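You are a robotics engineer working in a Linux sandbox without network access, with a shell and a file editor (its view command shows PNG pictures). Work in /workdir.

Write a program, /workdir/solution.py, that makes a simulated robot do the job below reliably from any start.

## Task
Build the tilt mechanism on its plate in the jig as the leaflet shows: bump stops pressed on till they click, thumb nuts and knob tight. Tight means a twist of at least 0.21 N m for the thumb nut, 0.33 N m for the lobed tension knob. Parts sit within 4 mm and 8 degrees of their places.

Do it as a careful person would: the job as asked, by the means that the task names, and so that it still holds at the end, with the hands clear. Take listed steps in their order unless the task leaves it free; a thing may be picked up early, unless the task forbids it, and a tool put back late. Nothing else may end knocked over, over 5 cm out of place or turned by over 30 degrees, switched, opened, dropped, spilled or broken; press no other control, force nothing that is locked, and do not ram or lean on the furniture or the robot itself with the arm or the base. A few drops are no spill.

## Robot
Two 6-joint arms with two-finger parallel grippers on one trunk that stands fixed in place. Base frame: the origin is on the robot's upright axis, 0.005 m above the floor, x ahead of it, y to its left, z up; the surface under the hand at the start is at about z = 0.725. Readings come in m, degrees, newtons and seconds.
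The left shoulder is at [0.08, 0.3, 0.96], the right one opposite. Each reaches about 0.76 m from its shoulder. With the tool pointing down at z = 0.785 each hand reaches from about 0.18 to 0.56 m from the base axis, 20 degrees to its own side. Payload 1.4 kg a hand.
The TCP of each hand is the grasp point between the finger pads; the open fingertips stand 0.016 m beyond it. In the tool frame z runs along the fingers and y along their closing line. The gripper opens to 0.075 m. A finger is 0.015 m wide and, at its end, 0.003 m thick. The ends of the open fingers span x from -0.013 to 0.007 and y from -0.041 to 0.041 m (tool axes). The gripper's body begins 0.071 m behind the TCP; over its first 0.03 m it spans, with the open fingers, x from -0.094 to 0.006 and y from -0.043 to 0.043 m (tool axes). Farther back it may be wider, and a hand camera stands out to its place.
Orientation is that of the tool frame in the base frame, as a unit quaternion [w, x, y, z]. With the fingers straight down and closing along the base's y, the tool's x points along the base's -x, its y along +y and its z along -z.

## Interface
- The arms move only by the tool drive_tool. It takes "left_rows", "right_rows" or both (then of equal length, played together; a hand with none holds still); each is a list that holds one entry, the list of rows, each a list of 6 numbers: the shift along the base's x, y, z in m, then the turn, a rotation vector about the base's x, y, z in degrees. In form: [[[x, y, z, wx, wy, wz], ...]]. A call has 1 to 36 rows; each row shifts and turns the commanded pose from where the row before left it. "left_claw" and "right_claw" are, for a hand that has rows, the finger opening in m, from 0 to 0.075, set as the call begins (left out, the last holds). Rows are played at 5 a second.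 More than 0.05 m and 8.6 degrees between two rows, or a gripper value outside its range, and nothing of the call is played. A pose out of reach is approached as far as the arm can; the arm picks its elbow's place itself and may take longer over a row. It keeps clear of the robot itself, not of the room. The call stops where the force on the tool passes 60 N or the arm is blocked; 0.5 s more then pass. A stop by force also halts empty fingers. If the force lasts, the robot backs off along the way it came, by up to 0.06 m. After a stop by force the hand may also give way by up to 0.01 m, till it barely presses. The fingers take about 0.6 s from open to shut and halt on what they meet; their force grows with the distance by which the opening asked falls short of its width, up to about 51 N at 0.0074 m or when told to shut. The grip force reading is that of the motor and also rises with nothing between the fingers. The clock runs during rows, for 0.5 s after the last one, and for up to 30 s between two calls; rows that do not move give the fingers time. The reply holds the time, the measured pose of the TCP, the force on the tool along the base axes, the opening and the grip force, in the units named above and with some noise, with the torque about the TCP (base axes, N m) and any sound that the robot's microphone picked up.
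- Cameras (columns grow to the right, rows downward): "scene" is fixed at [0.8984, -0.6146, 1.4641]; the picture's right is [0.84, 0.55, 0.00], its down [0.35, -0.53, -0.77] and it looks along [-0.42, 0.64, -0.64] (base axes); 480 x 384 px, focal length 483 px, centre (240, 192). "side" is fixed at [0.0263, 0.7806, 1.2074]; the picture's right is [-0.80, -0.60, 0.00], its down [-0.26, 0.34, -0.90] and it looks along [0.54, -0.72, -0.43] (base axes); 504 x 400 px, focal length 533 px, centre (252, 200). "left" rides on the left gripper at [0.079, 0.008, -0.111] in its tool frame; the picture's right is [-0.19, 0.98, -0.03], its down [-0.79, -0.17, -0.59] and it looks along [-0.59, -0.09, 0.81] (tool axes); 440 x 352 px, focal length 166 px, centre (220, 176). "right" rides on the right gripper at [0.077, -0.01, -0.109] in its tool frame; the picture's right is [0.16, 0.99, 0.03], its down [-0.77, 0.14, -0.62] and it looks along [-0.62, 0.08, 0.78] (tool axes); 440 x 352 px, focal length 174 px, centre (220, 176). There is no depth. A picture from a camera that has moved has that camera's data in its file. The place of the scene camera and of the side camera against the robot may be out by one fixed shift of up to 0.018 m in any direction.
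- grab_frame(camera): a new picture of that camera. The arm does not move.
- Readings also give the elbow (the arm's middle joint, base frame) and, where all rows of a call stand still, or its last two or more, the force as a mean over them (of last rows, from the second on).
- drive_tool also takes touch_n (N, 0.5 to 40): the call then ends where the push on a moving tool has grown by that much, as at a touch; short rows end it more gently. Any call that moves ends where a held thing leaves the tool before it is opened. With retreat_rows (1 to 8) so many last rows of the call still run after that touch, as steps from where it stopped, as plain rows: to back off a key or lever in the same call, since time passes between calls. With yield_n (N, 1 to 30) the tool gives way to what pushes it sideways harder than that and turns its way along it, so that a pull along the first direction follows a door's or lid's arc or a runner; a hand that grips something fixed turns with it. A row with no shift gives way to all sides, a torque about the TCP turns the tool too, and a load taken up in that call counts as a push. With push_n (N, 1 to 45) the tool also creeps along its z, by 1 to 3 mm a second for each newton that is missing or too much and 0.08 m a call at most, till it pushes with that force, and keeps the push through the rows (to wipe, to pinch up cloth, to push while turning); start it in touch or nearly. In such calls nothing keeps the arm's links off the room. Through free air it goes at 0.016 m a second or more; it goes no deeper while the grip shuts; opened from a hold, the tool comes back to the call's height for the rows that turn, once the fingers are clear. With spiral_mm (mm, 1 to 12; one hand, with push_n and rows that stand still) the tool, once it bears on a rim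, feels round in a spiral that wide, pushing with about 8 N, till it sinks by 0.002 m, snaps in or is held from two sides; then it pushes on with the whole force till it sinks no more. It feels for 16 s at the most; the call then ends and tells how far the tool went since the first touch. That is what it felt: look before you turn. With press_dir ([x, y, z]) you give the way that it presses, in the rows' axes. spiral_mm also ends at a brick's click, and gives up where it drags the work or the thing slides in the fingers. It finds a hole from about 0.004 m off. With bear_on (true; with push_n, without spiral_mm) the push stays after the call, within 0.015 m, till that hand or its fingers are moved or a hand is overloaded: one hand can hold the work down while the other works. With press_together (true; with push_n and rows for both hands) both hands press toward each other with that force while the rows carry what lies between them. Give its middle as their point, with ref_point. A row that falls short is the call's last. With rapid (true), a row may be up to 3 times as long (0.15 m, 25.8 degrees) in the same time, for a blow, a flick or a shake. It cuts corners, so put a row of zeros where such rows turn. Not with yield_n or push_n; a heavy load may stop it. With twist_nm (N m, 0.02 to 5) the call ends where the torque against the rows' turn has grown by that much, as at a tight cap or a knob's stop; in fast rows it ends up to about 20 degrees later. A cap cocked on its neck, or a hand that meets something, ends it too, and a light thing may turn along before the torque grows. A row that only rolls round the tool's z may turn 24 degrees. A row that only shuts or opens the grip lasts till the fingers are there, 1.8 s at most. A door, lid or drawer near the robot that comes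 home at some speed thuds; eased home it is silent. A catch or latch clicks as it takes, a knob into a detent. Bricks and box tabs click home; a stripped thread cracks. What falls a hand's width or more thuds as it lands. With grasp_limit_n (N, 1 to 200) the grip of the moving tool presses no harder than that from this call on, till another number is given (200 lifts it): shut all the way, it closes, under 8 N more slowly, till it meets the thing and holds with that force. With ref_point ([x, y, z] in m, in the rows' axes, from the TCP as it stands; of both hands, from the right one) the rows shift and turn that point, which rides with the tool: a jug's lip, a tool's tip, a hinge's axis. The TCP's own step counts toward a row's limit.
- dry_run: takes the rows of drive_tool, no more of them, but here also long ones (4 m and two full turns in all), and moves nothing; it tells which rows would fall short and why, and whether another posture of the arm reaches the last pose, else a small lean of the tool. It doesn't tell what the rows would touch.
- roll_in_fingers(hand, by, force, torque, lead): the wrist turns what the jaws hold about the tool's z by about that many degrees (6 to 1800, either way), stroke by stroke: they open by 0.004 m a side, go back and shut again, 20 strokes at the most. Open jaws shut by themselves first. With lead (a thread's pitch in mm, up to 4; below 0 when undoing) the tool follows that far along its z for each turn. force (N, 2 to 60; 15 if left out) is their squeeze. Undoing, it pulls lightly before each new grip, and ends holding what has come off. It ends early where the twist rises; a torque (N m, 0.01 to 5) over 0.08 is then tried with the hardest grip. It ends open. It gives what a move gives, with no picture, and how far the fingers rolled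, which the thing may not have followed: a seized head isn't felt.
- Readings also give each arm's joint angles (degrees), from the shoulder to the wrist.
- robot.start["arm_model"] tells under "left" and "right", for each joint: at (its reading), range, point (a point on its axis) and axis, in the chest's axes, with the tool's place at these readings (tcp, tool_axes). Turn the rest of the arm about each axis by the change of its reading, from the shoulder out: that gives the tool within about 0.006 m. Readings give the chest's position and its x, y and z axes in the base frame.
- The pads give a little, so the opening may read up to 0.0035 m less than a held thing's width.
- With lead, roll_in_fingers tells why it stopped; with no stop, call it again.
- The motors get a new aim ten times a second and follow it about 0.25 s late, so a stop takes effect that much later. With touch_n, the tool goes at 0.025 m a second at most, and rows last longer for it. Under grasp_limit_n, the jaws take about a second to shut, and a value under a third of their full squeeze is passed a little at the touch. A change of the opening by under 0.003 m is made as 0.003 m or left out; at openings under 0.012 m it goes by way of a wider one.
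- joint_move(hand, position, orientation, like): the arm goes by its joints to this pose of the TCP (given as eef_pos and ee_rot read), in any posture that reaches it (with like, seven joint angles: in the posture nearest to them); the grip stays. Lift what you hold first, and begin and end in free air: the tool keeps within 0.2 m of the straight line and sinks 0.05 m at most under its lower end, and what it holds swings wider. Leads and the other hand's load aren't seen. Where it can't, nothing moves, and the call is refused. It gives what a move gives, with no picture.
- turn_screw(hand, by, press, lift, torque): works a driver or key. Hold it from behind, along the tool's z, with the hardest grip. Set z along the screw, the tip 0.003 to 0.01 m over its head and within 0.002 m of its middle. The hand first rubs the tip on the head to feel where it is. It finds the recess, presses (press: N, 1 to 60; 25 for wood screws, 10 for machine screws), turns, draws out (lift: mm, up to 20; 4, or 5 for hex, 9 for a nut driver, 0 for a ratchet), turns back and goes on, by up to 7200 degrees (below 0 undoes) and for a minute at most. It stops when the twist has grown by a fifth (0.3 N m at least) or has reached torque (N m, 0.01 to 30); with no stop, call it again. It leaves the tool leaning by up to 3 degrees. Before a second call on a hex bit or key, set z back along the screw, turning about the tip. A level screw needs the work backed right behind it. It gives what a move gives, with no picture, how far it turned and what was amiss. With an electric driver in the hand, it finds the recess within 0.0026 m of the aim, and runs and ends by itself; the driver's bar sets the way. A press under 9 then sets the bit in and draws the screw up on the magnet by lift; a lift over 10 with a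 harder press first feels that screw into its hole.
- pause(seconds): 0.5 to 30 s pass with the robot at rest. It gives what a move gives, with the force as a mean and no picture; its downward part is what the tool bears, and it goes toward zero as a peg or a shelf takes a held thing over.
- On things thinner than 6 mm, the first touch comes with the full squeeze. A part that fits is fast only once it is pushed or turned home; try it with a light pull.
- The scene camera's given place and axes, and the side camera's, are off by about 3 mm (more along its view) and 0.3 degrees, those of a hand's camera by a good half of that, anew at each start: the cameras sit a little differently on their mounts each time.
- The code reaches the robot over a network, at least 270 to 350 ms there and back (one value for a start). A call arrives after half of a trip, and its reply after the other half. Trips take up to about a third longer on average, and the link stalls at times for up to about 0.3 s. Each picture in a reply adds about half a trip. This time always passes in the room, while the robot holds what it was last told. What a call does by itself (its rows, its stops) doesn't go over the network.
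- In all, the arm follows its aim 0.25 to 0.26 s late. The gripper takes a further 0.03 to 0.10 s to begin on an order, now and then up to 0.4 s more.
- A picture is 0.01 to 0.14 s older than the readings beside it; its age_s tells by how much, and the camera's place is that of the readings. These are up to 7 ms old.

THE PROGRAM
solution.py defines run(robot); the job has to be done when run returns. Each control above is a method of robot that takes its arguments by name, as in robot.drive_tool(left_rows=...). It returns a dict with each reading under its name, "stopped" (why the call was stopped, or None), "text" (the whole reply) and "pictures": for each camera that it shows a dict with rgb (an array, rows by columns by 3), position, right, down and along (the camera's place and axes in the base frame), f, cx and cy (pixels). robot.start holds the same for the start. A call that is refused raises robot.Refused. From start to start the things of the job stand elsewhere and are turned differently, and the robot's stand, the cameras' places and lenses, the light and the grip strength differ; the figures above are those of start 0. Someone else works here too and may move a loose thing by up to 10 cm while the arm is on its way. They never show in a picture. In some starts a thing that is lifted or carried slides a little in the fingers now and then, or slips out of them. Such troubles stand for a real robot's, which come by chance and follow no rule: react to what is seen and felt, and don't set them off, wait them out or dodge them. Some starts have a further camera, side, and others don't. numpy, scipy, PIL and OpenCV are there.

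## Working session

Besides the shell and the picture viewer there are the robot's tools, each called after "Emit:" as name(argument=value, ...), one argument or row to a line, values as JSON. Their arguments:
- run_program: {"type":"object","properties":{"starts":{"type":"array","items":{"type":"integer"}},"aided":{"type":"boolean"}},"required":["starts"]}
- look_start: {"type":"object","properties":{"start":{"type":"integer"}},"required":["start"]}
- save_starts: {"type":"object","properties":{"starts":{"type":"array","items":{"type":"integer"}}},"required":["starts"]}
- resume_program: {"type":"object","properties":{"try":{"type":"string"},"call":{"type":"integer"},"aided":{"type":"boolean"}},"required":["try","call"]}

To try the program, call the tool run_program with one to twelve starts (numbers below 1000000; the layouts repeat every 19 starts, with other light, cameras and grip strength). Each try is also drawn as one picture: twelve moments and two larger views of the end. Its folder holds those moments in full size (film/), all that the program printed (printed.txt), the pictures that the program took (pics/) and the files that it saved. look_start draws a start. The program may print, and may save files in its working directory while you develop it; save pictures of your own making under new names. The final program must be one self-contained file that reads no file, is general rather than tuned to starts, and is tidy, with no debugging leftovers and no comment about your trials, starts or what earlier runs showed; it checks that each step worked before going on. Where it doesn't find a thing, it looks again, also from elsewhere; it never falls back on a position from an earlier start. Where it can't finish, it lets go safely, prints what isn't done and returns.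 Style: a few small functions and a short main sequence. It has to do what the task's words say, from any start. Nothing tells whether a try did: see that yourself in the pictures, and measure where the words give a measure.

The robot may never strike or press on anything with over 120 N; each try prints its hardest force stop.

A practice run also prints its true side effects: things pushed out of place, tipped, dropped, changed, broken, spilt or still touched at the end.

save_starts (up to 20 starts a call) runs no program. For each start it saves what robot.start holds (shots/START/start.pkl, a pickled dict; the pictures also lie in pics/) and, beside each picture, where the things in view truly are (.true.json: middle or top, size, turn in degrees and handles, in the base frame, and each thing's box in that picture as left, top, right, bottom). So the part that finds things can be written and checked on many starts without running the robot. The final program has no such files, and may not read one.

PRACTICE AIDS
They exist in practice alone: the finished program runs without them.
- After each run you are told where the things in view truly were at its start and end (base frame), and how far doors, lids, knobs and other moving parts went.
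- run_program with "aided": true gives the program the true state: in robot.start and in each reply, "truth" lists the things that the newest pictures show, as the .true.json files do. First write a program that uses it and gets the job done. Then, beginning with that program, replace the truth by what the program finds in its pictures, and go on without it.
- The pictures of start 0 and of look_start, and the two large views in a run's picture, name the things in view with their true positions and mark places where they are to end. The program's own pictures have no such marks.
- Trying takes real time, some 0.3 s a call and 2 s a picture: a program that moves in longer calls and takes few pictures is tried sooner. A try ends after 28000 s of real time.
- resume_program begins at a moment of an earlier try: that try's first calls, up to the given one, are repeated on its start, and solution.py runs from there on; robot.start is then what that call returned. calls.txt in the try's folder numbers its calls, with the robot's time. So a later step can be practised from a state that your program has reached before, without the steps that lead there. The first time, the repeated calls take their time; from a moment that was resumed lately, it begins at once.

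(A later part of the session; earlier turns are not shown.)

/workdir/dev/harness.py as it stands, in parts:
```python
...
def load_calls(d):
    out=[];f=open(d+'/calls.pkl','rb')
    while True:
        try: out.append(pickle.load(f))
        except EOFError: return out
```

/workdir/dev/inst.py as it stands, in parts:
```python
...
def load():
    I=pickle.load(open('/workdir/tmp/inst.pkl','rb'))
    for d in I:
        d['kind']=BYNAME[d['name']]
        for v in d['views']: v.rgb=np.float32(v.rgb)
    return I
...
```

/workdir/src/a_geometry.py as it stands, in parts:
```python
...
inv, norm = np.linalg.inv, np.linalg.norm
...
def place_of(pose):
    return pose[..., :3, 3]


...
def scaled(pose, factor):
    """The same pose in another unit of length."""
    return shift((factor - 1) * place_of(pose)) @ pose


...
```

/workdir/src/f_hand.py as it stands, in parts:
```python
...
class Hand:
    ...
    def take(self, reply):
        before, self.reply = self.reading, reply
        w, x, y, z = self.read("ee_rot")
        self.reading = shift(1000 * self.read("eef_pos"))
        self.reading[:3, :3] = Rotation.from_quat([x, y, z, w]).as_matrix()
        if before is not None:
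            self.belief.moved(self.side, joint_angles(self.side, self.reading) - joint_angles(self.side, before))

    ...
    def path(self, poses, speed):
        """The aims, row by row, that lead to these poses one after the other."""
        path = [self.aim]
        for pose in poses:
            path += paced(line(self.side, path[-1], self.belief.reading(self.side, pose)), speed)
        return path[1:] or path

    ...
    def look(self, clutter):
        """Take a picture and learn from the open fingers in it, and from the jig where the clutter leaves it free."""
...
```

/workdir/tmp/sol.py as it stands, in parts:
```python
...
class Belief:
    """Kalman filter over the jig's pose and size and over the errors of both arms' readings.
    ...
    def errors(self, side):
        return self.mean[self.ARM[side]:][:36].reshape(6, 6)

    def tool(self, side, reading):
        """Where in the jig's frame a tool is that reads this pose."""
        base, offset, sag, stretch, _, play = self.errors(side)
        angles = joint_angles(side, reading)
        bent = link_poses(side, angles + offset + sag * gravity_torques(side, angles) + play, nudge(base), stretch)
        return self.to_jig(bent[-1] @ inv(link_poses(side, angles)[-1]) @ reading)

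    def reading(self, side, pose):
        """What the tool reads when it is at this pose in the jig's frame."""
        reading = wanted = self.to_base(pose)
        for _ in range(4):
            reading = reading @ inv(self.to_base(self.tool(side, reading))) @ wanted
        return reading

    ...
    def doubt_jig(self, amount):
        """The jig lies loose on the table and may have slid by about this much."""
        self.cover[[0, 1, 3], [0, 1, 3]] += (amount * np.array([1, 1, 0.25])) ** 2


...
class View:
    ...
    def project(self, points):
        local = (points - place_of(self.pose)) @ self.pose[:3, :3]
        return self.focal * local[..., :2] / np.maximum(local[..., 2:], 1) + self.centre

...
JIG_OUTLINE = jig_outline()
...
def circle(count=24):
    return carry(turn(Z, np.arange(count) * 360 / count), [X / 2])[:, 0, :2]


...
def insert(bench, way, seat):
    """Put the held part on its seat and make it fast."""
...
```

```bash
cd /workdir && cat dev/main_025.py; for s in 20 22 25 30; do echo == $s; grep -E "DROPPED|NOT FOUND|NO WAY|FAILED|Traceback|FITTED" runs/026_start$s/log.txt | cut -c1-110 | head -40; done
```

```text
import sys;sys.path.insert(0,'/workdir/dev')
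from exp import *
def drop_round(B,rng):
    for kind in (LEVER,PIN,DISC,COVER,TENSION_SPRING):
        seat=[s for s in SEATS if s.kind is kind][0]
        for _ in range(3):
            parts=[p for p in B.loose() if p.kind is kind]
            if not parts: log('NOT FOUND',kind);break
            p=parts[0];way,last=plan(B.hands,B.ground(p),B.with_failures(p),seat)
            if not way.hand: log('NO WAY',kind);break
            try:
                take(B,way,p);h=way.hand;feel_hold(B,h);sg=1 if h.side=='left' else -1
                spot=np.array([rng.uniform(-50,50),sg*rng.uniform(190 if kind is COVER else 110,330),0])
                T=shift((spot-p.middle)*[1,1,0])@h.pose;T=raised(T,14-B.ground(p).headroom(T@h.hold,kind.shape.points,14))
                T=raised(T,max(0,55-T[2,3]));T=stepped(T,np.r_[0,0,0,0,0,rng.uniform(-25,25)])
                B.travel(h,T,exact=False);h.go(rest=2,gap=way.width+30);log('DROPPED',kind,h.pose@h.hold);B.lose(p);let_go(h,way.width+20);break
            except Failed:
                B.failures.append(way.grasp)
                if way.hand.part: put_back(B,way)
    B.survey()
def run(robot):
    B=begin(robot);limit(4500)
    try:
        B.survey();draw_jig_near(B);B.survey();checkpoint(B,'pulled')
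        if which()==105:
            for seat in SEATS[:5]: fit(B,seat)
        else:
            rng=np.random.default_rng(which())
            for _ in range(3): drop_round(B,rng)
            fit(B,SEATS[6])
    except BaseException: log(traceback.format_exc())
== 20
 270   549 DROPPED height lever rod [-68.7 235.1  47.2] t1.0
 286   577 DROPPED pivot pin [  1.9 196.4  53.7] t0.5
 303   609 DROPPED thrust disc [ -40.7 -326.2   56.2] t0.7
 319   638 DROPPED mechanism cover [  -0.9 -280.5   29.7] t1.2
 338   676 DROPPED tension spring [-17.8 126.8  46.5] t5.9
 433   896  ! FAILED take the height lever rod is not between the fingers
 447   920 DROPPED height lever rod [  5.2 332.9  43.7] t1.8
 451   926 NOT FOUND pivot pin
 451   926 NO WAY thrust disc
 466   961 DROPPED mechanism cover [ -17.6 -203.    29.5] t1.4
 483   993 DROPPED tension spring [ 11.7 229.5  29.3] t4.2
 582  1225 DROPPED height lever rod [  2.4 290.3  56.5] t1.7
 586  1232 NOT FOUND pivot pin
 600  1261 DROPPED thrust disc [ -32.4 -304.8   35.3] t2.6
 606  1274   ! FAILED find_under the mechanism cover is not where it was
 606  1274  ! FAILED take the mechanism cover is not where it was
 606  1274 NOT FOUND mechanism cover
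 619  1300 DROPPED tension spring [-37.  192.1  26.7] t3.0
 734  1586 FITTED Seat(height lever rod [ 0.  56.  20.5]) seen 0.63 [-0.1 -0.2  2.1  7.6  0.2 -0.2]
== 22
 240   498 DROPPED height lever rod [-56.1 181.1  46.1] t0.8
 257   529 DROPPED pivot pin [ 15.4 213.8  51.3] t0.5
 274   562 DROPPED thrust disc [  36.5 -293.9   58.6] t0.5
 292   597 DROPPED mechanism cover [  16.3 -276.6   48.1] t0.9
 310   632 DROPPED tension spring [  -4.2 -183.2   36.2] t2.7
 394   809 DROPPED height lever rod [ -4.  239.7  50.4] t1.9
 398   816 NOT FOUND pivot pin
 398   816 NOT FOUND thrust disc
 412   844 DROPPED mechanism cover [  -9.9 -317.9   30.3] t1.1
 428   876 DROPPED tension spring [ -27.1 -124.6   22.8] t6.2
 503  1053 NOT FOUND height lever rod
 515  1076 DROPPED pivot pin [ 18.1 200.9  51.1] t0.6
 519  1083 NOT FOUND thrust disc
 532  1108 DROPPED mechanism cover [   2.2 -302.3   32.6] t1.8
 548  1138 DROPPED tension spring [  12.  -202.1   28.8] t5.8
 971  2084  ! FAILED fit a height lever rod could not be fitted
 971  2084 Traceback (most recent call last):
    _fit(B,seat);s,p=settle(seat.kind,seat.pose,[G['view']],LEANING);log('FITTED',seat,'seen',s,step_between(s
== 25
  94   193      ! FAILED find_under the bump stop lies otherwise than thought
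  94   193     ! FAILED take the bump stop lies otherwise than thought
  96   197      ! FAILED find_under the bump stop lies otherwise than thought
  96   197     ! FAILED take the bump stop lies otherwise than thought
 245   494 DROPPED height lever rod [-80.  129.9  48.1] t1.3
 261   522 DROPPED pivot pin [-15.1 109.7  67.8] t0.8
 278   554 DROPPED thrust disc [  47.8 -282.3   39. ] t0.9
 296   587 DROPPED mechanism cover [ -37.5 -298.    48.5] t1.1
 315   624 DROPPED tension spring [-16.8 281.2  36.7] t5.2
 393   790  ! FAILED take the height lever rod is not between the fingers
 396   794   ! FAILED find_under the height lever rod is not where it was
 396   794  ! FAILED take the height lever rod is not where it was
 396   794 NOT FOUND height lever rod
 396   794 NOT FOUND pivot pin
 411   824 DROPPED thrust disc [   4.6 -242.4   59.6] t0.5
 429   856 DROPPED mechanism cover [ -21.3 -242.7   46. ] t10.8
 436   871   ! FAILED find_under the tension spring lies otherwise than thought
 436   871  ! FAILED take the tension spring lies otherwise than thought
 438   878   ! FAILED find_under the tension spring lies otherwise than thought
 438   878  ! FAILED take the tension spring lies otherwise than thought
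 440   886   ! FAILED find_under the tension spring lies otherwise than thought
 440   886  ! FAILED take the tension spring lies otherwise than thought
 496  1003 NOT FOUND height lever rod
 508  1025 DROPPED pivot pin [-35.9 258.9  42.6] t0.4
 512  1032 NOT FOUND thrust disc
 525  1055 DROPPED mechanism cover [  -3.  -278.5   28.6] t0.9
 539  1086  ! FAILED take the tension spring is not between the fingers
 542  1100   ! FAILED find_under the tension spring lies otherwise than thought
 542  1100  ! FAILED take the tension spring lies otherwise than thought
 544  1107   ! FAILED find_under the tension spring lies otherwise than thought
 544  1107  ! FAILED take the tension spring lies otherwise than thought
 620  1274    ! FAILED take the height lever rod is not between the fingers
 765  1591 FITTED Seat(height lever rod [ 0.  56.  20.5]) seen 0.58 [ 0.6 -0.2 -0.8  7.3 -0.8  0.5]
== 30
 255   513 DROPPED height lever rod [-71.1 229.   46.8] t0.2
 273   545 DROPPED pivot pin [  9.3 283.6  47.4] t0.7
 291   579 DROPPED thrust disc [ -18.5 -134.7   40.3] t0.5
 307   607 DROPPED mechanism cover [  14.  -225.4   32.2] t0.1
 324   640 DROPPED tension spring [ 39.2 198.2  41.2] t5.1
 388   775 NOT FOUND height lever rod
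 400   796 DROPPED pivot pin [ 28.  243.2  45.3] t0.5
 417   828 DROPPED thrust disc [   1.8 -303.4   36.1] t0.9
 433   855 DROPPED mechanism cover [  22.5 -203.8   31.7] t0.6
 449   888 DROPPED tension spring [  -6.3 -156.5   51.8] t92.4
 521  1045 NOT FOUND height lever rod
 521  1045 NOT FOUND pivot pin
 521  1045 NOT FOUND thrust disc
 534  1071 DROPPED mechanism cover [  40.  -221.8   34.4] t0.6
 538  1078 NOT FOUND tension spring
 942  1962  ! FAILED fit a height lever rod could not be fitted
 942  1962 Traceback (most recent call last):
    _fit(B,seat);s,p=settle(seat.kind,seat.pose,[G['view']],LEANING);log('FITTED',seat,'seen',s,step_between(s
```

```bash
cd /workdir && cat dev/harness.py; cat src/a_geometry.py | head -90; ls shots | tr '\n' ' '
```

```text
"dev only: logging wrapper round the robot"
import pickle,time,numpy as np,cv2,os
np.set_printoptions(precision=2,suppress=True,linewidth=200)
def say(*a): print(*[round(float(x),2) if isinstance(x,(float,np.floating)) else x for x in a],file=open('log.txt','a'))
class Logged:
    def __init__(s,robot,n=0):
        s._r=robot;s.start=robot.start;s.Refused=robot.Refused;s.n=n;s.t=robot.start['t'];s.truth=robot.start.get('truth');s.last=robot.start
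        s.f=open('calls.pkl','ab');pickle.dump(('start',{},{k:v for k,v in robot.start.items() if k!='pictures'}),s.f)
    def __getattr__(s,name):
        if name.startswith('_'): raise AttributeError(name)
        def f(**k):
            r=getattr(s._r,name)(**k);s.n+=1;s.t=r.get('t',s.t);s.truth=r.get('truth',s.truth);s.last=r
            pickle.dump((name,k,{a:b for a,b in r.items() if a!='pictures'}),s.f);s.f.flush()
            return r
        return f
def load_calls(d):
    out=[];f=open(d+'/calls.pkl','rb')
    while True:
        try: out.append(pickle.load(f))
        except EOFError: return out
"""Build the tilt mechanism in its jig with two arms and their hand cameras.

The hands look the bench over, draw the jig near, fit the parts in the leaflet's order and push the jig back.
Every picture of the jig also serves to correct the arms' readings.

Lengths are in mm and angles in degrees. A pose is a 4 x 4 matrix: in the base frame for the arms'
readings and aims, in the jig's frame for everything else.
"""
from collections import defaultdict, namedtuple
from contextlib import suppress
from copy import copy
from itertools import product

import cv2
import numpy as np
from scipy.ndimage import gaussian_filter1d
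from scipy.spatial.transform import Rotation

inv, norm = np.linalg.inv, np.linalg.norm
X, Y, Z = np.eye(3)


class Failed(Exception):
    """A step did not work."""


# ---------------------------------------------------------------- poses

def shift(vector):
    vector = np.asarray(vector, float)
    pose = np.tile(np.eye(4), vector.shape[:-1] + (1, 1))
    pose[..., :3, 3] = vector
    return pose


def turn(axis, angle=1.0):
    vector = np.asarray(angle, float)[..., None] * axis
    pose = shift(0 * vector)
    matrix = Rotation.from_rotvec(vector.reshape(-1, 3), degrees=True).as_matrix()
    pose[..., :3, :3] = matrix.reshape(vector.shape + (3,))
    return pose


def place_of(pose):
    return pose[..., :3, 3]


def turn_of(pose):
    return Rotation.from_matrix(pose[..., :3, :3]).as_rotvec(degrees=True)


def tilt_of(pose):
    return np.degrees(np.arccos(np.clip(pose[..., 2, 2], -1, 1)))


def raised(pose, height):
    return shift(np.asarray(height, float)[..., None] * Z) @ pose


def scaled(pose, factor):
    """The same pose in another unit of length."""
    return shift((factor - 1) * place_of(pose)) @ pose


def carry(pose, points):
    """Points given in a pose's own frame, as seen from outside it."""
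    points = np.asarray(points, float)
    if pose.ndim == 2:
        return points @ pose[:3, :3].T + pose[:3, 3]
    return points @ np.swapaxes(pose[..., :3, :3], -1, -2) + pose[..., None, :3, 3]


def nudge(step):
    """The pose of a shift and a rotation vector, given as six numbers."""
    return shift(step[:3]) @ turn(np.asarray(step[3:], float))


def step_between(start, end):
    """The shift and the rotation vector, in base axes, from one pose to another."""
    return np.concatenate([place_of(end) - place_of(start), turn_of(end @ inv(start))], -1)


def stepped(pose, step):
    """The pose after such a step."""
    return shift(place_of(pose)) @ nudge(step) @ shift(-place_of(pose)) @ pose


def unit(vector):
    return vector / (norm(vector, axis=-1, keepdims=True) + 1e-12)

0 1 10 105 11 12 13 14 15 16 17 18 2 21 24 27 28 3 32 4 40 43 46 47 5 51 59 6 62 65 66 7 70 78 8 81 84 85 89 9 
```

```bash
cd /workdir && cat > dev/su.py <<'E'
"start-up robustness: replay first surveys"
import sys;sys.path.insert(0,'/workdir/dev')
from data import *
import f_hand,time
from multiprocessing import Pool
def first(run):
    f=run+'/first.pkl'
    if os.path.exists(f): return pickle.load(open(f,'rb'))
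    C=load_calls(run);out=[];g=open(run+'/views.pkl','rb');last=None
    while True:
        try: d=pickle.load(g)
        except EOFError: break
        last=d
        if len(out)<26 and d['tag']=='survey':
            out.append(dict(side=d['side'],reply={k:v for k,v in C[d['n']-1][2].items() if k.startswith(d['side'])},pic=d['pic'],jig=d['jig'],agree=d['agree'],miss=d['miss'],seat=scaled(inv(d['tool'])@d['pose'],d['jig'][4])))
    pickle.dump((out,last['jig']),open(f,'wb'));return out,last['jig']
class Rob:
    def grab_frame(s,camera): return {'pictures':{camera:s.pic}}
def hands_for(L,B):
    H={}
    for side in('left','right'):
        d=[d for d in L if d['side']==side][0];h=object.__new__(Hand);h.robot=Rob();h.belief=B;h.side=side;h.reading=None;h.mount=d['seat'];H[side]=h
    return H
def show(h,d):
    h.take(d['reply']);T=h.reading@h.mount;p=d['pic']
    h.robot.pic=dict(p,rgb=cv2.imdecode(p['rgb'],1),position=place_of(T)/1e3,right=T[:3,0],down=T[:3,1],along=T[:3,2])
    return h.look([])
def fresh(L,seed):
    rng=np.random.default_rng(seed);B=Belief();B.mean[[0,1,3]]=L[-1]['jig'][[0,1,3]]+rng.normal(size=3)*[12,15,1.5];B.doubt_jig(15);B.doubt_jig(8);return B
RUNS=sorted(r for g in('016','018','019','020','021','022','023','026') for r in glob.glob('/workdir/runs/%s_*'%g))
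if __name__=='__main__':
    for r in RUNS:
        L,J=first(r);print(r[14:],len(L),'size %.3f/%.3f'%(L[-1]['jig'][4],J[4]),' '.join('%d'%d['agree'] for d in L[:13]),'|',' '.join('%d'%norm(d['miss'][:3]) for d in L))
E
python3 dev/su.py | cut -c1-170
```

```text
016_start19 26 size 0.992/0.991 121 125 156 160 104 143 179 139 117 178 119 110 138 | 5 9 1 1 1 1 1 0 2 1 1 0 0 12 3 1 1 2 0 4 1 1 0 1 0 0
016_start22 26 size 0.982/0.984 130 83 136 104 69 131 138 92 100 132 114 111 127 | 11 8 2 0 1 1 0 0 2 0 1 0 0 8 3 1 0 1 1 1 1 1 0 0 0 0
016_start23 26 size 0.981/0.982 96 69 72 51 53 155 144 76 75 136 85 104 102 | 41 6 4 1 1 2 1 1 1 1 1 0 0 20 4 6 0 1 1 1 1 0 0 0 0 0
016_start25 26 size 0.980/0.980 169 82 129 98 53 122 176 96 60 133 129 147 153 | 36 7 2 1 1 1 0 0 2 1 1 0 0 6 3 2 0 1 1 1 0 0 0 2 0 0
016_start26 26 size 0.937/0.941 147 49 42 26 0 102 158 54 57 85 74 118 80 | 18 6 2 2 2 3 3 1 1 1 1 0 1 10 3 3 1 2 1 0 1 2 1 1 0 0
016_start27 26 size 0.954/0.954 146 42 96 29 18 143 139 51 53 86 92 106 97 | 23 2 5 1 1 2 2 1 2 1 0 0 0 25 1 1 0 2 1 0 0 1 0 0 0 0
016_start29 26 size 0.935/0.937 130 85 99 156 78 147 225 162 148 170 144 104 148 | 25 2 4 1 2 1 0 1 1 0 1 0 0 8 2 3 1 3 2 1 1 1 0 0 0 0
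016_start30 26 size 0.985/0.984 124 98 98 51 94 172 172 87 86 169 104 107 143 | 27 10 1 0 1 1 1 1 1 0 0 0 0 11 1 1 0 1 1 2 1 1 0 1 0 0
016_start32 26 size 0.967/0.968 185 38 63 124 28 106 179 87 81 96 99 157 112 | 17 14 5 8 1 1 2 2 1 1 1 0 1 9 4 1 1 1 0 0 0 1 0 1 0 0
016_start37 26 size 0.988/0.989 104 48 86 33 33 129 120 51 58 100 82 103 81 | 18 9 4 1 1 1 2 1 2 1 0 0 0 23 2 2 0 1 0 1 1 0 0 0 0 0
018_start32 26 size 0.968/0.968 185 41 67 119 30 104 179 90 81 97 96 153 114 | 16 13 5 8 2 1 3 2 1 1 1 0 1 10 3 1 1 1 1 1 1 1 1 0 0 0
018_start51 26 size 0.968/0.967 163 36 39 37 12 104 207 90 90 103 84 131 91 | 16 8 2 1 1 1 1 2 1 1 1 1 0 10 3 1 0 2 1 0 1 1 1 1 0 0
018_start62 26 size 1.001/1.002 144 96 147 71 68 164 153 89 95 181 128 132 160 | 41 7 2 2 1 0 1 0 1 1 0 0 0 13 4 1 0 1 2 0 1 1 1 1 0 0
018_start70 26 size 0.969/0.970 137 36 28 27 26 119 197 79 73 94 67 109 71 | 15 8 2 0 1 2 2 1 2 0 2 0 0 13 3 1 1 2 1 0 1 1 1 1 0 0
018_start89 26 size 0.967/0.968 167 40 33 42 17 93 204 87 58 89 86 142 99 | 23 9 3 2 2 2 2 2 1 0 1 0 1 10 2 2 1 1 1 0 0 1 1 0 0 0
019_start20 26 size 0.939/0.940 112 63 81 46 53 109 180 82 74 136 78 75 89 | 21 12 14 0 1 2 1 1 1 1 1 0 0 9 4 3 1 1 1 2 0 0 0 0 0 0
019_start21 26 size 0.997/0.999 122 99 99 53 86 161 169 112 103 203 96 119 144 | 35 8 2 0 1 1 1 1 1 1 1 0 0 20 3 2 1 1 2 3 2 0 1 1 1 0
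019_start23 26 size 0.982/0.982 106 66 71 44 56 156 138 81 75 135 84 112 98 | 35 12 12 0 1 3 0 0 2 1 0 0 0 16 1 3 0 1 1 0 1 2 1 0 0 0
019_start24 26 size 1.000/1.002 113 81 154 50 83 194 147 87 98 183 100 128 144 | 55 8 2 1 1 1 1 1 0 0 1 0 0 25 3 0 1 1 1 1 1 0 0 1 0 0
019_start28 26 size 0.930/0.930 172 38 59 38 24 129 198 87 69 129 106 142 134 | 42 3 4 3 1 1 3 2 3 2 2 1 0 31 6 2 2 1 1 1 2 2 1 1 0 0
019_start31 26 size 0.930/0.931 124 74 108 120 67 134 215 100 79 143 124 94 127 | 26 3 6 1 1 2 1 1 2 1 1 0 0 18 5 2 0 1 1 1 1 1 0 0 0 0
019_start32 26 size 0.967/0.967 185 40 66 118 27 105 178 94 79 99 95 153 115 | 16 14 5 8 2 1 2 2 1 1 1 0 1 10 3 1 1 1 0 1 0 1 0 1 0 0
019_start52 26 size 0.967/0.968 199 31 187 124 70 132 132 61 48 122 131 149 155 | 8 9 3 3 1 1 2 1 1 0 1 0 0 23 1 1 1 1 0 2 1 0 0 0 0 0
019_start53 26 size 0.965/0.965 143 96 140 125 77 152 204 148 111 180 136 122 159 | 14 2 2 1 1 0 1 1 2 1 0 0 0 15 7 3 1 1 1 0 1 1 0 0 0 0
019_start54 26 size 0.942/0.942 171 44 60 63 26 101 161 60 38 75 89 152 110 | 22 3 5 4 2 0 3 3 0 0 1 1 0 13 2 0 0 2 0 1 1 1 0 0 1 0
020_start19 26 size 0.991/0.991 122 139 164 149 98 140 180 140 112 182 121 117 145 | 4 9 1 1 2 2 1 0 2 1 1 0 0 12 3 1 1 2 0 2 1 0 1 1 0 0
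020_start21 26 size 0.996/0.997 125 97 101 51 86 159 167 112 105 208 96 123 157 | 35 8 2 0 1 1 0 1 1 1 1 0 0 19 2 2 1 1 1 3 2 1 0 1 0 0
020_start23 26 size 0.982/0.982 100 73 70 49 54 155 143 78 75 139 85 112 103 | 40 8 5 1 1 2 0 1 2 1 1 0 0 19 1 3 1 1 1 0 1 1 1 0 0 0
020_start27 26 size 0.953/0.954 148 42 85 30 16 135 140 43 50 84 94 109 91 | 23 3 5 0 0 3 2 1 1 1 0 0 0 24 1 1 0 2 1 1 0 1 0 0 0 0
020_start29 26 size 0.934/0.935 137 81 92 152 75 147 214 157 145 176 155 104 153 | 25 2 3 1 1 1 0 1 0 0 1 0 0 8 4 1 1 2 1 1 1 0 0 0 0 0
020_start31 26 size 0.931/0.930 125 77 110 120 66 133 214 107 84 140 124 104 120 | 26 4 4 1 2 2 1 0 2 1 1 0 0 19 5 1 2 2 2 1 1 0 0 0 1 0
020_start32 26 size 0.968/0.968 186 38 63 118 28 104 192 90 85 97 97 157 110 | 17 15 5 10 2 1 2 2 1 1 1 0 1 9 3 1 1 1 0 0 0 2 1 0 0 0
020_start36 26 size 0.966/0.967 91 34 35 24 15 114 152 51 62 97 78 91 74 | 18 6 4 0 1 1 0 2 1 1 0 0 1 18 1 3 2 1 1 0 1 1 0 1 0 0
020_start50 26 size 0.930/0.931 132 109 116 61 90 176 237 137 129 174 137 101 139 | 32 4 2 0 1 0 2 1 3 1 1 0 0 21 3 2 2 2 1 0 2 0 0 0 0 0
020_start53 26 size 0.964/0.964 146 88 133 120 69 156 192 139 108 175 133 127 157 | 14 5 5 3 0 1 0 2 0 1 0 0 0 13 7 4 0 2 1 1 1 1 0 0 0 0
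021_start19 26 size 0.991/0.991 125 118 160 159 106 140 191 145 114 179 113 110 144 | 4 8 1 1 2 2 1 0 2 1 1 0 0 13 3 1 0 2 0 3 1 0 1 1 0 0
021_start21 26 size 0.997/0.998 118 95 98 53 85 158 163 111 104 201 92 119 151 | 35 8 1 1 1 1 0 0 1 1 1 0 0 19 3 2 1 1 1 3 2 0 1 1 1 0
021_start23 26 size 0.982/0.982 97 66 79 48 56 150 152 78 76 139 83 109 99 | 43 2 3 1 1 1 0 0 2 1 1 0 0 17 2 3 1 1 1 1 1 1 1 0 0 0
021_start31 26 size 0.930/0.929 122 77 96 117 69 130 214 112 85 145 123 97 121 | 26 3 5 2 1 2 1 1 2 1 1 1 0 17 6 3 1 1 1 1 1 0 0 0 0 0
021_start32 26 size 0.967/0.967 180 43 61 114 24 109 180 88 80 93 92 151 114 | 17 14 4 9 2 1 3 2 1 1 0 1 1 8 3 1 1 1 0 0 0 1 1 1 0 0
021_start50 26 size 0.929/0.929 131 119 111 64 94 171 245 133 128 178 132 100 141 | 32 4 2 1 1 1 2 1 3 0 1 0 0 21 4 3 2 2 1 0 2 0 1 0 0 0
022_start19 26 size 0.991/0.991 125 118 165 155 100 140 196 140 115 183 119 110 145 | 4 8 1 0 1 2 1 1 2 1 1 0 0 12 3 2 1 2 0 3 2 0 1 1 0 0
022_start21 26 size 0.999/1.000 122 104 104 53 76 157 166 108 111 195 93 119 150 | 35 8 2 1 1 1 0 0 1 1 1 0 0 19 3 3 1 1 1 3 1 0 0 1 1 0
022_start27 26 size 0.954/0.955 146 40 89 29 18 140 134 47 49 83 86 105 95 | 23 2 4 1 2 2 2 1 1 1 0 0 0 27 1 1 0 1 1 1 1 1 0 1 0 0
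022_start31 26 size 0.930/0.931 124 79 103 119 63 130 213 99 77 143 118 94 128 | 26 4 5 2 1 3 1 1 1 1 1 0 0 17 5 2 1 1 1 1 1 0 0 1 0 0
022_start32 26 size 0.968/0.968 188 40 68 116 27 111 182 93 78 94 97 154 110 | 16 14 6 8 2 1 3 2 2 1 0 0 1 10 3 1 1 1 1 0 1 2 1 1 0 0
022_start53 26 size 0.964/0.964 144 82 141 126 69 158 185 143 104 177 125 123 155 | 14 4 4 1 1 2 1 1 1 1 0 0 0 13 7 4 1 1 1 0 1 0 0 0 0 0
023_start19 26 size 0.990/0.991 119 128 156 151 95 143 176 143 114 176 116 121 145 | 5 8 1 1 1 2 1 0 1 1 1 0 0 12 3 1 1 2 0 3 1 0 1 1 0 0
023_start21 26 size 0.996/0.998 121 104 103 53 83 154 170 108 101 203 99 116 148 | 35 7 2 1 1 0 1 0 2 1 0 0 0 19 2 2 1 1 1 3 2 0 1 1 1 0
023_start31 26 size 0.930/0.931 122 73 104 116 67 125 212 107 78 141 122 98 123 | 26 4 5 2 1 2 0 1 2 1 1 1 0 17 6 2 1 2 1 0 1 0 0 1 0 0
023_start43 26 size 1.000/1.002 145 82 190 62 103 192 150 86 85 174 127 145 161 | 35 8 2 1 2 0 0 1 1 1 1 0 0 14 4 5 1 1 1 1 1 0 0 0 0 0
023_start47 26 size 0.931/0.932 188 43 78 59 34 131 193 79 53 97 136 139 145 | 20 11 4 1 1 1 1 1 1 0 0 0 0 20 3 3 1 2 2 1 1 1 1 1 0 0
023_start51 26 size 0.968/0.970 166 38 37 32 17 102 202 86 88 102 81 119 96 | 17 9 4 1 1 1 1 2 1 1 0 0 0 10 3 2 0 1 1 0 0 1 0 1 1 0
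023_start52 26 size 0.968/0.969 188 38 193 127 79 124 133 68 53 125 133 145 163 | 8 8 3 2 2 1 2 1 1 1 1 0 0 21 0 2 1 1 0 2 1 0 0 0 0 0
023_start55 26 size 0.963/0.964 195 42 84 35 15 138 139 59 52 97 113 168 106 | 19 4 6 0 3 3 2 2 2 1 2 1 0 26 1 2 0 1 1 0 1 1 1 0 0 0
023_start64 26 size 0.940/0.942 156 39 46 41 23 98 154 54 40 76 75 121 84 | 11 10 4 2 5 1 3 2 1 1 1 0 0 16 1 3 1 2 1 1 0 1 0 1 0 0
023_start73 26 size 0.944/0.942 73 32 33 19 13 79 168 39 41 70 68 84 69 | 18 3 10 2 1 8 2 4 0 0 0 1 1 9 2 0 0 2 1 0 1 0 0 0 1 0
026_start105 26 size 0.935/0.937 96 81 67 61 49 100 211 94 108 118 89 76 103 | 16 10 5 2 3 22 13 8 2 4 9 4 2 8 4 1 2 2 2 0 1 2 0 0 0 0
026_start20 26 size 0.940/0.942 113 55 75 51 55 109 183 80 74 138 76 81 82 | 24 12 14 0 2 2 1 1 2 1 2 1 0 6 5 3 0 2 1 2 0 2 0 1 0 0
026_start22 26 size 0.980/0.983 133 88 137 100 68 153 141 94 102 144 115 107 131 | 11 8 2 0 2 0 1 0 2 0 1 1 0 7 4 1 0 2 1 1 0 0 0 0 0 0
026_start25 26 size 0.979/0.980 173 84 128 94 59 110 171 94 65 132 131 141 151 | 36 7 3 1 1 1 0 0 1 0 1 0 0 7 5 5 2 1 1 2 0 0 1 1 0 0
026_start30 26 size 0.985/0.985 126 88 95 55 88 178 166 92 86 169 109 112 138 | 27 9 1 0 1 1 1 1 1 1 0 0 0 12 1 1 0 1 1 2 1 0 0 0 0 0
```

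```bash
cd /workdir && cat > tmp/su1.py <<'E'
import sys;sys.path.insert(0,'/workdir/dev')
from su import *
L,J=first('/workdir/runs/026_start105')
for name,order in (('fwd',list(range(26))),('rev',list(range(12,-1,-1))+list(range(25,12,-1))),('right first',list(range(25,-1,-1)))):
    B=fresh(L,0);H=hands_for(L,B);t=time.time();V=[show(H[L[i]['side']],L[i]) for i in order]
    print(name,time.time()-t,B.mean[:5],'\n',[int(v.agree) for v in V],'\n',[int(norm(v.miss[:3])) for v in V]);print(B.errors('left'))
E
python3 tmp/su1.py
```

```text
fwd 2.0891430377960205 [550.87  33.42 744.68   4.61   0.94] 
 [87, 80, 64, 55, 45, 43, 197, 90, 94, 106, 85, 72, 102, 154, 66, 81, 160, 55, 145, 192, 112, 119, 148, 121, 113, 147] 
 [18, 11, 6, 4, 3, 7, 26, 5, 7, 8, 9, 5, 3, 2, 4, 2, 3, 4, 1, 1, 0, 2, 1, 0, 0, 0]
[[-0.16  2.84  0.84  0.26 -2.15 -0.04]
 [-2.13  1.47 -0.85  0.91 -1.23  0.16]
 [ 0.   -0.01  0.01  1.36  0.07  0.  ]
 [ 0.   -0.06 -2.57  0.52  0.    0.38]
 [-0.37 -0.24  0.13 -0.02  0.35 -0.32]
 [ 0.03  0.05 -0.01 -0.03 -0.22  0.09]]
rev 1.843799114227295 [552.18  33.51 745.72   4.49   0.94] 
 [105, 80, 88, 132, 121, 101, 220, 114, 71, 58, 82, 74, 85, 142, 109, 123, 145, 115, 113, 196, 140, 54, 157, 84, 69, 163] 
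 [14, 9, 1, 5, 2, 2, 0, 0, 0, 2, 0, 0, 3, 12, 1, 2, 3, 1, 1, 0, 1, 4, 1, 2, 1, 0]
[[-0.84  1.53  0.63 -0.17 -0.87 -0.05]
 [-1.38 -0.68  0.14 -0.46 -2.08  0.53]
 [ 0.    0.08  0.01  0.46 -0.01  0.  ]
 [ 0.    1.66  0.51  0.7   0.    0.73]
 [ 0.05  0.04  0.05  0.04 -0.05 -0.03]
 [ 0.13 -0.02 -0.03 -0.03 -0.08 -0.04]]
right first 1.8318099975585938 [552.07  33.35 745.76   4.46   0.94] 
 [146, 111, 124, 150, 119, 115, 196, 141, 54, 161, 84, 69, 161, 103, 79, 87, 135, 126, 99, 221, 115, 73, 58, 84, 79, 82] 
 [13, 3, 1, 3, 2, 0, 0, 1, 4, 1, 2, 0, 0, 9, 6, 0, 3, 2, 1, 0, 0, 1, 2, 0, 0, 2]
[[-0.55  1.43  0.44 -0.15 -0.86 -0.05]
 [-1.4  -0.72  0.12 -0.43 -2.07  0.51]
 [ 0.    0.07  0.01  0.47 -0.01  0.  ]
 [ 0.    1.3   0.5   0.68  0.    0.71]
 [ 0.03  0.03  0.05  0.04 -0.07 -0.01]
 [ 0.11 -0.02 -0.04 -0.03 -0.08 -0.03]]
```

```bash
cd /workdir && cat > tmp/su2.py <<'E'
import sys;sys.path.insert(0,'/workdir/dev')
from su import *
ORD={'fwd':list(range(26)),'rev':list(range(12,-1,-1))+list(range(25,12,-1))}
def one(r):
    L,J=first(r);out=[]
    for name,seed in (('rev',0),('rev',1),('rev',2),('fwd',3)):
        B=fresh(L,seed+hash(r)%1000*10);H=hands_for(L,B);V=[show(H[L[i]['side']],L[i]) for i in ORD[name]]
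        D=Belief.ARM_DOUBT[:5].ravel();chi=[np.sum((B.errors(s)[:5].ravel()[D>0]/D[D>0])**2) for s in('left','right')]
        P=np.array([B.tool(d['side'],(H[d['side']].take(d['reply']),H[d['side']].reading)[1]) for d in L])
        out.append((name,chi,max(norm(v.miss[:3]) for v in V[5:13]+V[18:]),sum(v.agree for v in V),P))
    best=max(out,key=lambda o:o[3])
    return r[14:]+' '+' | '.join('%s %d/%d m%.0f a%d d%.1f'%(n,*c,m,a-best[3],norm(place_of(P)-place_of(best[4]),axis=1).max()) for n,c,m,a,P in out)
if __name__=='__main__':
    for s in Pool(2).imap(one,RUNS): print(s,flush=True)
E
time python3 tmp/su2.py
```

```text
016_start19 rev 8/6 m3 a0 d0.0 | rev 8/6 m3 a-1 d0.2 | rev 8/6 m3 a-9 d0.1 | fwd 8/6 m3 a0 d1.0
016_start22 rev 5/8 m2 a-33 d0.3 | rev 5/8 m2 a0 d0.0 | rev 5/9 m2 a-20 d0.1 | fwd 6/8 m3 a-53 d0.5
016_start23 rev 35/7 m19 a-263 d20.1 | rev 50/9 m22 a-366 d28.2 | rev 40/7 m21 a-295 d21.9 | fwd 7/5 m3 a0 d0.0
016_start25 rev 8/9 m3 a0 d0.0 | rev 8/8 m3 a-14 d0.0 | rev 8/8 m3 a-8 d0.1 | fwd 9/8 m3 a-12 d0.5
016_start26 rev 13/8 m5 a-10 d0.9 | rev 13/8 m5 a-18 d0.9 | rev 13/8 m5 a-23 d0.9 | fwd 13/8 m3 a0 d0.0
016_start27 rev 7/6 m5 a-33 d1.0 | rev 7/6 m5 a-31 d1.0 | rev 7/6 m5 a-31 d1.0 | fwd 8/7 m3 a0 d0.0
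016_start29 rev 6/7 m4 a-12 d0.7 | rev 6/7 m3 a-5 d0.6 | rev 6/7 m3 a-14 d0.6 | fwd 8/8 m2 a0 d0.0
016_start30 rev 6/4 m2 a-8 d0.1 | rev 6/4 m2 a0 d0.0 | rev 6/4 m2 a-15 d0.1 | fwd 6/4 m2 a-2 d0.6
016_start32 rev 9/8 m3 a0 d0.0 | rev 9/8 m3 a-19 d0.1 | rev 9/8 m3 a-23 d0.1 | fwd 10/8 m3 a-5 d1.3
016_start37 rev 11/9 m4 a-22 d1.1 | rev 11/9 m4 a-27 d1.2 | rev 11/9 m4 a-29 d1.2 | fwd 12/9 m2 a0 d0.0
018_start32 rev 9/8 m4 a-13 d1.3 | rev 9/8 m4 a-11 d1.4 | rev 8/8 m4 a-13 d1.5 | fwd 10/7 m3 a0 d0.0
018_start51 rev 8/7 m4 a-8 d0.2 | rev 8/7 m3 a0 d0.0 | rev 8/7 m3 a-5 d0.2 | fwd 8/7 m3 a-9 d0.8
018_start62 rev 10/6 m2 a-39 d1.0 | rev 10/6 m2 a-17 d1.0 | rev 10/6 m2 a-28 d1.0 | fwd 10/7 m3 a0 d0.0
018_start70 rev 8/7 m3 a-31 d0.1 | rev 8/8 m3 a-10 d0.7 | rev 7/7 m3 a0 d0.0 | fwd 56/35 m25 a-381 d46.9
018_start89 rev 7/7 m3 a-7 d0.3 | rev 8/7 m3 a-2 d0.1 | rev 8/7 m3 a0 d0.0 | fwd 7/7 m3 a-3 d1.1
019_start20 rev 83/19 m20 a-246 d30.6 | rev 111/22 m22 a-315 d35.1 | rev 86/22 m22 a-294 d32.6 | fwd 10/7 m3 a0 d0.0
019_start21 rev 14/7 m3 a-11 d0.1 | rev 14/7 m2 a-21 d0.1 | rev 14/7 m3 a0 d0.0 | fwd 12/7 m3 a-11 d0.6
019_start23 rev 46/7 m19 a-257 d25.2 | rev 48/7 m19 a-254 d26.2 | rev 47/7 m19 a-264 d25.6 | fwd 7/5 m2 a0 d0.0
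019_start24 rev 10/7 m2 a-14 d0.1 | rev 10/7 m2 a-10 d0.1 | rev 10/7 m2 a0 d0.0 | fwd 10/7 m2 a-25 d0.7
019_start28 rev 6/13 m3 a-18 d1.7 | rev 7/14 m5 a0 d0.0 | rev 6/13 m3 a-23 d1.9 | fwd 8/13 m3 a-8 d0.9
019_start31 rev 7/12 m4 a-21 d1.9 | rev 10/12 m6 a-27 d3.6 | rev 7/12 m4 a-21 d1.6 | fwd 5/13 m2 a0 d0.0
019_start32 rev 7/8 m4 a-44 d1.3 | rev 8/8 m4 a-47 d1.3 | rev 7/8 m4 a-39 d1.3 | fwd 9/7 m3 a0 d0.0
019_start52 rev 20/10 m4 a-61 d2.2 | rev 20/10 m4 a-27 d3.2 | rev 20/10 m4 a-57 d2.4 | fwd 21/8 m2 a0 d0.0
019_start53 rev 8/9 m3 a-12 d1.4 | rev 8/9 m3 a-9 d1.3 | rev 8/9 m3 a-10 d1.4 | fwd 7/9 m2 a0 d0.0
019_start54 rev 6/10 m4 a-19 d0.3 | rev 6/10 m4 a0 d0.0 | rev 6/10 m4 a-6 d0.1 | fwd 6/10 m4 a-5 d0.9
020_start19 rev 7/7 m3 a0 d0.0 | rev 8/7 m3 a-3 d0.1 | rev 7/7 m3 a-11 d0.1 | fwd 7/6 m4 a-12 d0.5
020_start21 rev 11/8 m3 a-8 d0.8 | rev 11/8 m3 a-13 d0.9 | rev 11/8 m3 a-15 d0.9 | fwd 12/7 m4 a0 d0.0
020_start23 rev 65/9 m19 a-283 d19.0 | rev 89/20 m22 a-273 d30.6 | rev 91/13 m20 a-306 d24.6 | fwd 7/5 m3 a0 d0.0
020_start27 rev 6/7 m6 a-3 d0.2 | rev 6/7 m6 a-2 d0.1 | rev 6/7 m6 a0 d0.0 | fwd 7/8 m3 a-14 d1.2
020_start29 rev 6/14 m3 a-7 d0.5 | rev 6/14 m3 a-8 d0.5 | rev 6/13 m3 a-17 d0.5 | fwd 6/13 m2 a0 d0.0
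020_start31 rev 5/14 m5 a-12 d1.4 | rev 5/14 m5 a-28 d1.0 | rev 5/14 m4 a-24 d1.0 | fwd 4/16 m2 a0 d0.0
020_start32 rev 7/8 m4 a-19 d1.3 | rev 7/8 m4 a-40 d1.2 | rev 7/8 m4 a-22 d1.2 | fwd 9/7 m3 a0 d0.0
020_start36 rev 5/9 m3 a-11 d1.6 | rev 5/9 m2 a-7 d1.5 | rev 5/9 m3 a-5 d1.5 | fwd 6/9 m2 a0 d0.0
020_start50 rev 34/17 m11 a-405 d13.6 | rev 24/15 m10 a-322 d15.0 | rev 36/17 m11 a-278 d12.6 | fwd 8/14 m4 a0 d0.0
020_start53 rev 9/10 m3 a-26 d1.2 | rev 10/10 m3 a-40 d1.2 | rev 9/10 m3 a-23 d1.2 | fwd 9/10 m3 a0 d0.0
021_start19 rev 7/7 m3 a-13 d0.5 | rev 7/7 m3 a-3 d0.5 | rev 7/6 m3 a-11 d0.5 | fwd 7/7 m3 a0 d0.0
021_start21 rev 9/8 m3 a-4 d0.6 | rev 9/8 m3 a-7 d0.7 | rev 9/8 m3 a-6 d0.6 | fwd 9/8 m3 a0 d0.0
021_start23 rev 43/7 m14 a-371 d26.2 | rev 47/6 m19 a-325 d24.2 | rev 52/7 m19 a-345 d25.3 | fwd 6/5 m4 a0 d0.0
021_start31 rev 6/12 m4 a-34 d1.1 | rev 6/12 m4 a-22 d1.1 | rev 6/12 m4 a-31 d1.1 | fwd 6/12 m3 a0 d0.0
021_start32 rev 8/8 m5 a-39 d1.7 | rev 8/8 m5 a-29 d2.0 | rev 8/8 m5 a-34 d2.0 | fwd 10/7 m4 a0 d0.0
021_start50 rev 40/15 m11 a-284 d16.1 | rev 45/15 m12 a-247 d15.8 | rev 40/16 m15 a-415 d20.4 | fwd 9/13 m3 a0 d0.0
022_start19 rev 8/6 m2 a-16 d0.8 | rev 8/6 m3 a-26 d0.8 | rev 7/6 m3 a-27 d0.7 | fwd 7/6 m2 a0 d0.0
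022_start21 rev 12/8 m3 a0 d0.0 | rev 12/8 m3 a-10 d0.2 | rev 12/8 m3 a-7 d0.4 | fwd 10/7 m4 a-9 d0.6
022_start27 rev 5/9 m4 a0 d0.0 | rev 5/9 m4 a0 d0.2 | rev 5/9 m4 a0 d0.1 | fwd 7/9 m4 a-8 d0.8
022_start31 rev 5/13 m4 a-11 d1.1 | rev 4/13 m4 a0 d0.0 | rev 6/13 m5 a-16 d1.8 | fwd 4/13 m2 a-24 d1.2
022_start32 rev 9/8 m4 a-45 d1.3 | rev 9/8 m4 a-35 d1.2 | rev 9/8 m4 a-45 d1.4 | fwd 9/8 m3 a0 d0.0
022_start53 rev 7/8 m2 a-10 d0.1 | rev 7/8 m2 a-10 d0.0 | rev 7/8 m2 a0 d0.0 | fwd 7/8 m2 a-6 d1.6
023_start19 rev 8/6 m3 a-2 d0.5 | rev 8/6 m3 a-16 d0.5 | rev 8/6 m3 a-2 d0.5 | fwd 8/6 m4 a0 d0.0
023_start21 rev 9/7 m3 a-2 d0.5 | rev 9/7 m3 a-12 d0.5 | rev 9/7 m3 a-12 d0.5 | fwd 9/6 m3 a0 d0.0
023_start31 rev 6/12 m5 a-48 d1.8 | rev 5/12 m3 a-71 d1.6 | rev 5/12 m4 a-35 d1.6 | fwd 5/13 m2 a0 d0.0
023_start43 rev 10/6 m3 a-29 d1.1 | rev 10/6 m3 a-29 d1.1 | rev 10/6 m3 a-19 d1.1 | fwd 10/6 m2 a0 d0.0
023_start47 rev 8/16 m3 a-24 d1.0 | rev 8/16 m3 a-24 d1.0 | rev 8/16 m3 a-25 d1.0 | fwd 8/16 m2 a0 d0.0
023_start51 rev 6/7 m3 a0 d0.0 | rev 6/7 m3 a-9 d0.1 | rev 6/8 m3 a-11 d0.2 | fwd 6/7 m3 a-34 d0.8
023_start52 rev 19/10 m4 a-4 d1.9 | rev 18/10 m4 a-1 d1.9 | rev 19/10 m4 a-12 d1.9 | fwd 18/9 m3 a0 d0.0
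023_start55 rev 9/10 m6 a-49 d1.2 | rev 9/10 m6 a-36 d1.2 | rev 8/10 m6 a-45 d1.3 | fwd 13/10 m4 a0 d0.0
023_start64 rev 11/9 m5 a-7 d0.7 | rev 11/10 m5 a-3 d0.8 | rev 11/10 m5 a-9 d0.7 | fwd 10/10 m4 a0 d0.0
023_start73 rev 7/5 m3 a0 d0.0 | rev 7/5 m4 a-9 d0.1 | rev 6/5 m4 a-9 d0.1 | fwd 5/4 m8 a-14 d1.1
026_start105 rev 7/10 m4 a-5 d0.3 | rev 7/10 m4 a0 d0.0 | rev 8/10 m4 a-29 d0.5 | fwd 28/11 m23 a-93 d8.1
026_start20 rev 115/21 m23 a-281 d35.2 | rev 73/29 m23 a-291 d29.0 | rev 93/19 m18 a-298 d31.3 | fwd 8/7 m4 a0 d0.0
026_start22 rev 5/8 m3 a-28 d0.2 | rev 5/7 m3 a0 d0.0 | rev 5/8 m3 a-17 d0.2 | fwd 5/8 m3 a-24 d0.6
026_start25 rev 11/10 m3 a-8 d0.6 | rev 11/10 m3 a-14 d0.7 | rev 11/10 m3 a-12 d0.6 | fwd 13/9 m2 a0 d0.0
026_start30 rev 5/4 m3 a-38 d0.7 | rev 5/4 m3 a-29 d0.7 | rev 5/4 m3 a-38 d0.7 | fwd 5/4 m3 a0 d0.0
real	3m36.815s
user	6m58.576s
sys	0m2.059s
```

```bash
cd /workdir && cat > tmp/su3.py <<'E'
import sys;sys.path.insert(0,'/workdir/dev')
from su import *
ORD={'fwd':list(range(26)),'rev':list(range(12,-1,-1))+list(range(25,12,-1))}
ims=[]
for r,bad,good in (('026_start105','fwd','rev'),('019_start20','rev','fwd'),('019_start23','rev','fwd'),('020_start50','rev','fwd')):
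    L,J=first('/workdir/runs/'+r);R={}
    for name in(bad,good):
        B=fresh(L,0);H=hands_for(L,B);R[name]={i:show(H[L[i]['side']],L[i]) for i in ORD[name]}
    print(r,' '.join('%d/%d:%.0f'%(R[bad][i].agree,R[good][i].agree,norm(place_of(R[bad][i].pose)-place_of(R[good][i].pose))) for i in ORD[bad][:13]))
    for i in ORD[bad][:2]:
        v=R[bad][i];im=cv2.resize(v.pixels[...,::-1].copy(),None,fx=1.7,fy=1.7)
        for w,c in((R[good][i],(0,255,0)),(v,(255,0,255))):
            for q in w.project(JIG_OUTLINE[0]): cv2.circle(im,tuple(((q+.5)*1.7).round().clip(-9999,9999).astype(int).tolist()),1,c,-1)
        ims.append(im)
cv2.imwrite('tmp/a.png',np.vstack([np.hstack(ims[k:k+4:2]) for k in(0,4)]))
E
python3 tmp/su3.py
```

```text
026_start105 87/85:21 80/74:11 64/82:12 55/58:16 45/71:15 43/114:23 197/220:8 90/101:9 94/121:8 106/132:7 85/88:10 72/80:7 102/105:7
019_start20 83/90:27 56/80:32 52/76:29 66/131:33 57/77:36 64/79:14 135/186:11 65/104:14 44/55:20 46/50:8 63/75:13 41/60:34 82/106:22
019_start23 101/100:22 77/115:24 67/82:20 77/134:13 71/82:7 70/81:8 120/142:9 109/157:12 39/58:14 40/46:5 72/77:8 49/64:18 83/105:24
020_start50 125/138:21 67/99:22 120/135:20 100/176:14 109/133:12 116/134:9 160/234:10 100/177:13 61/91:21 69/60:10 89/113:15 109/110:16 84/127:17
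```

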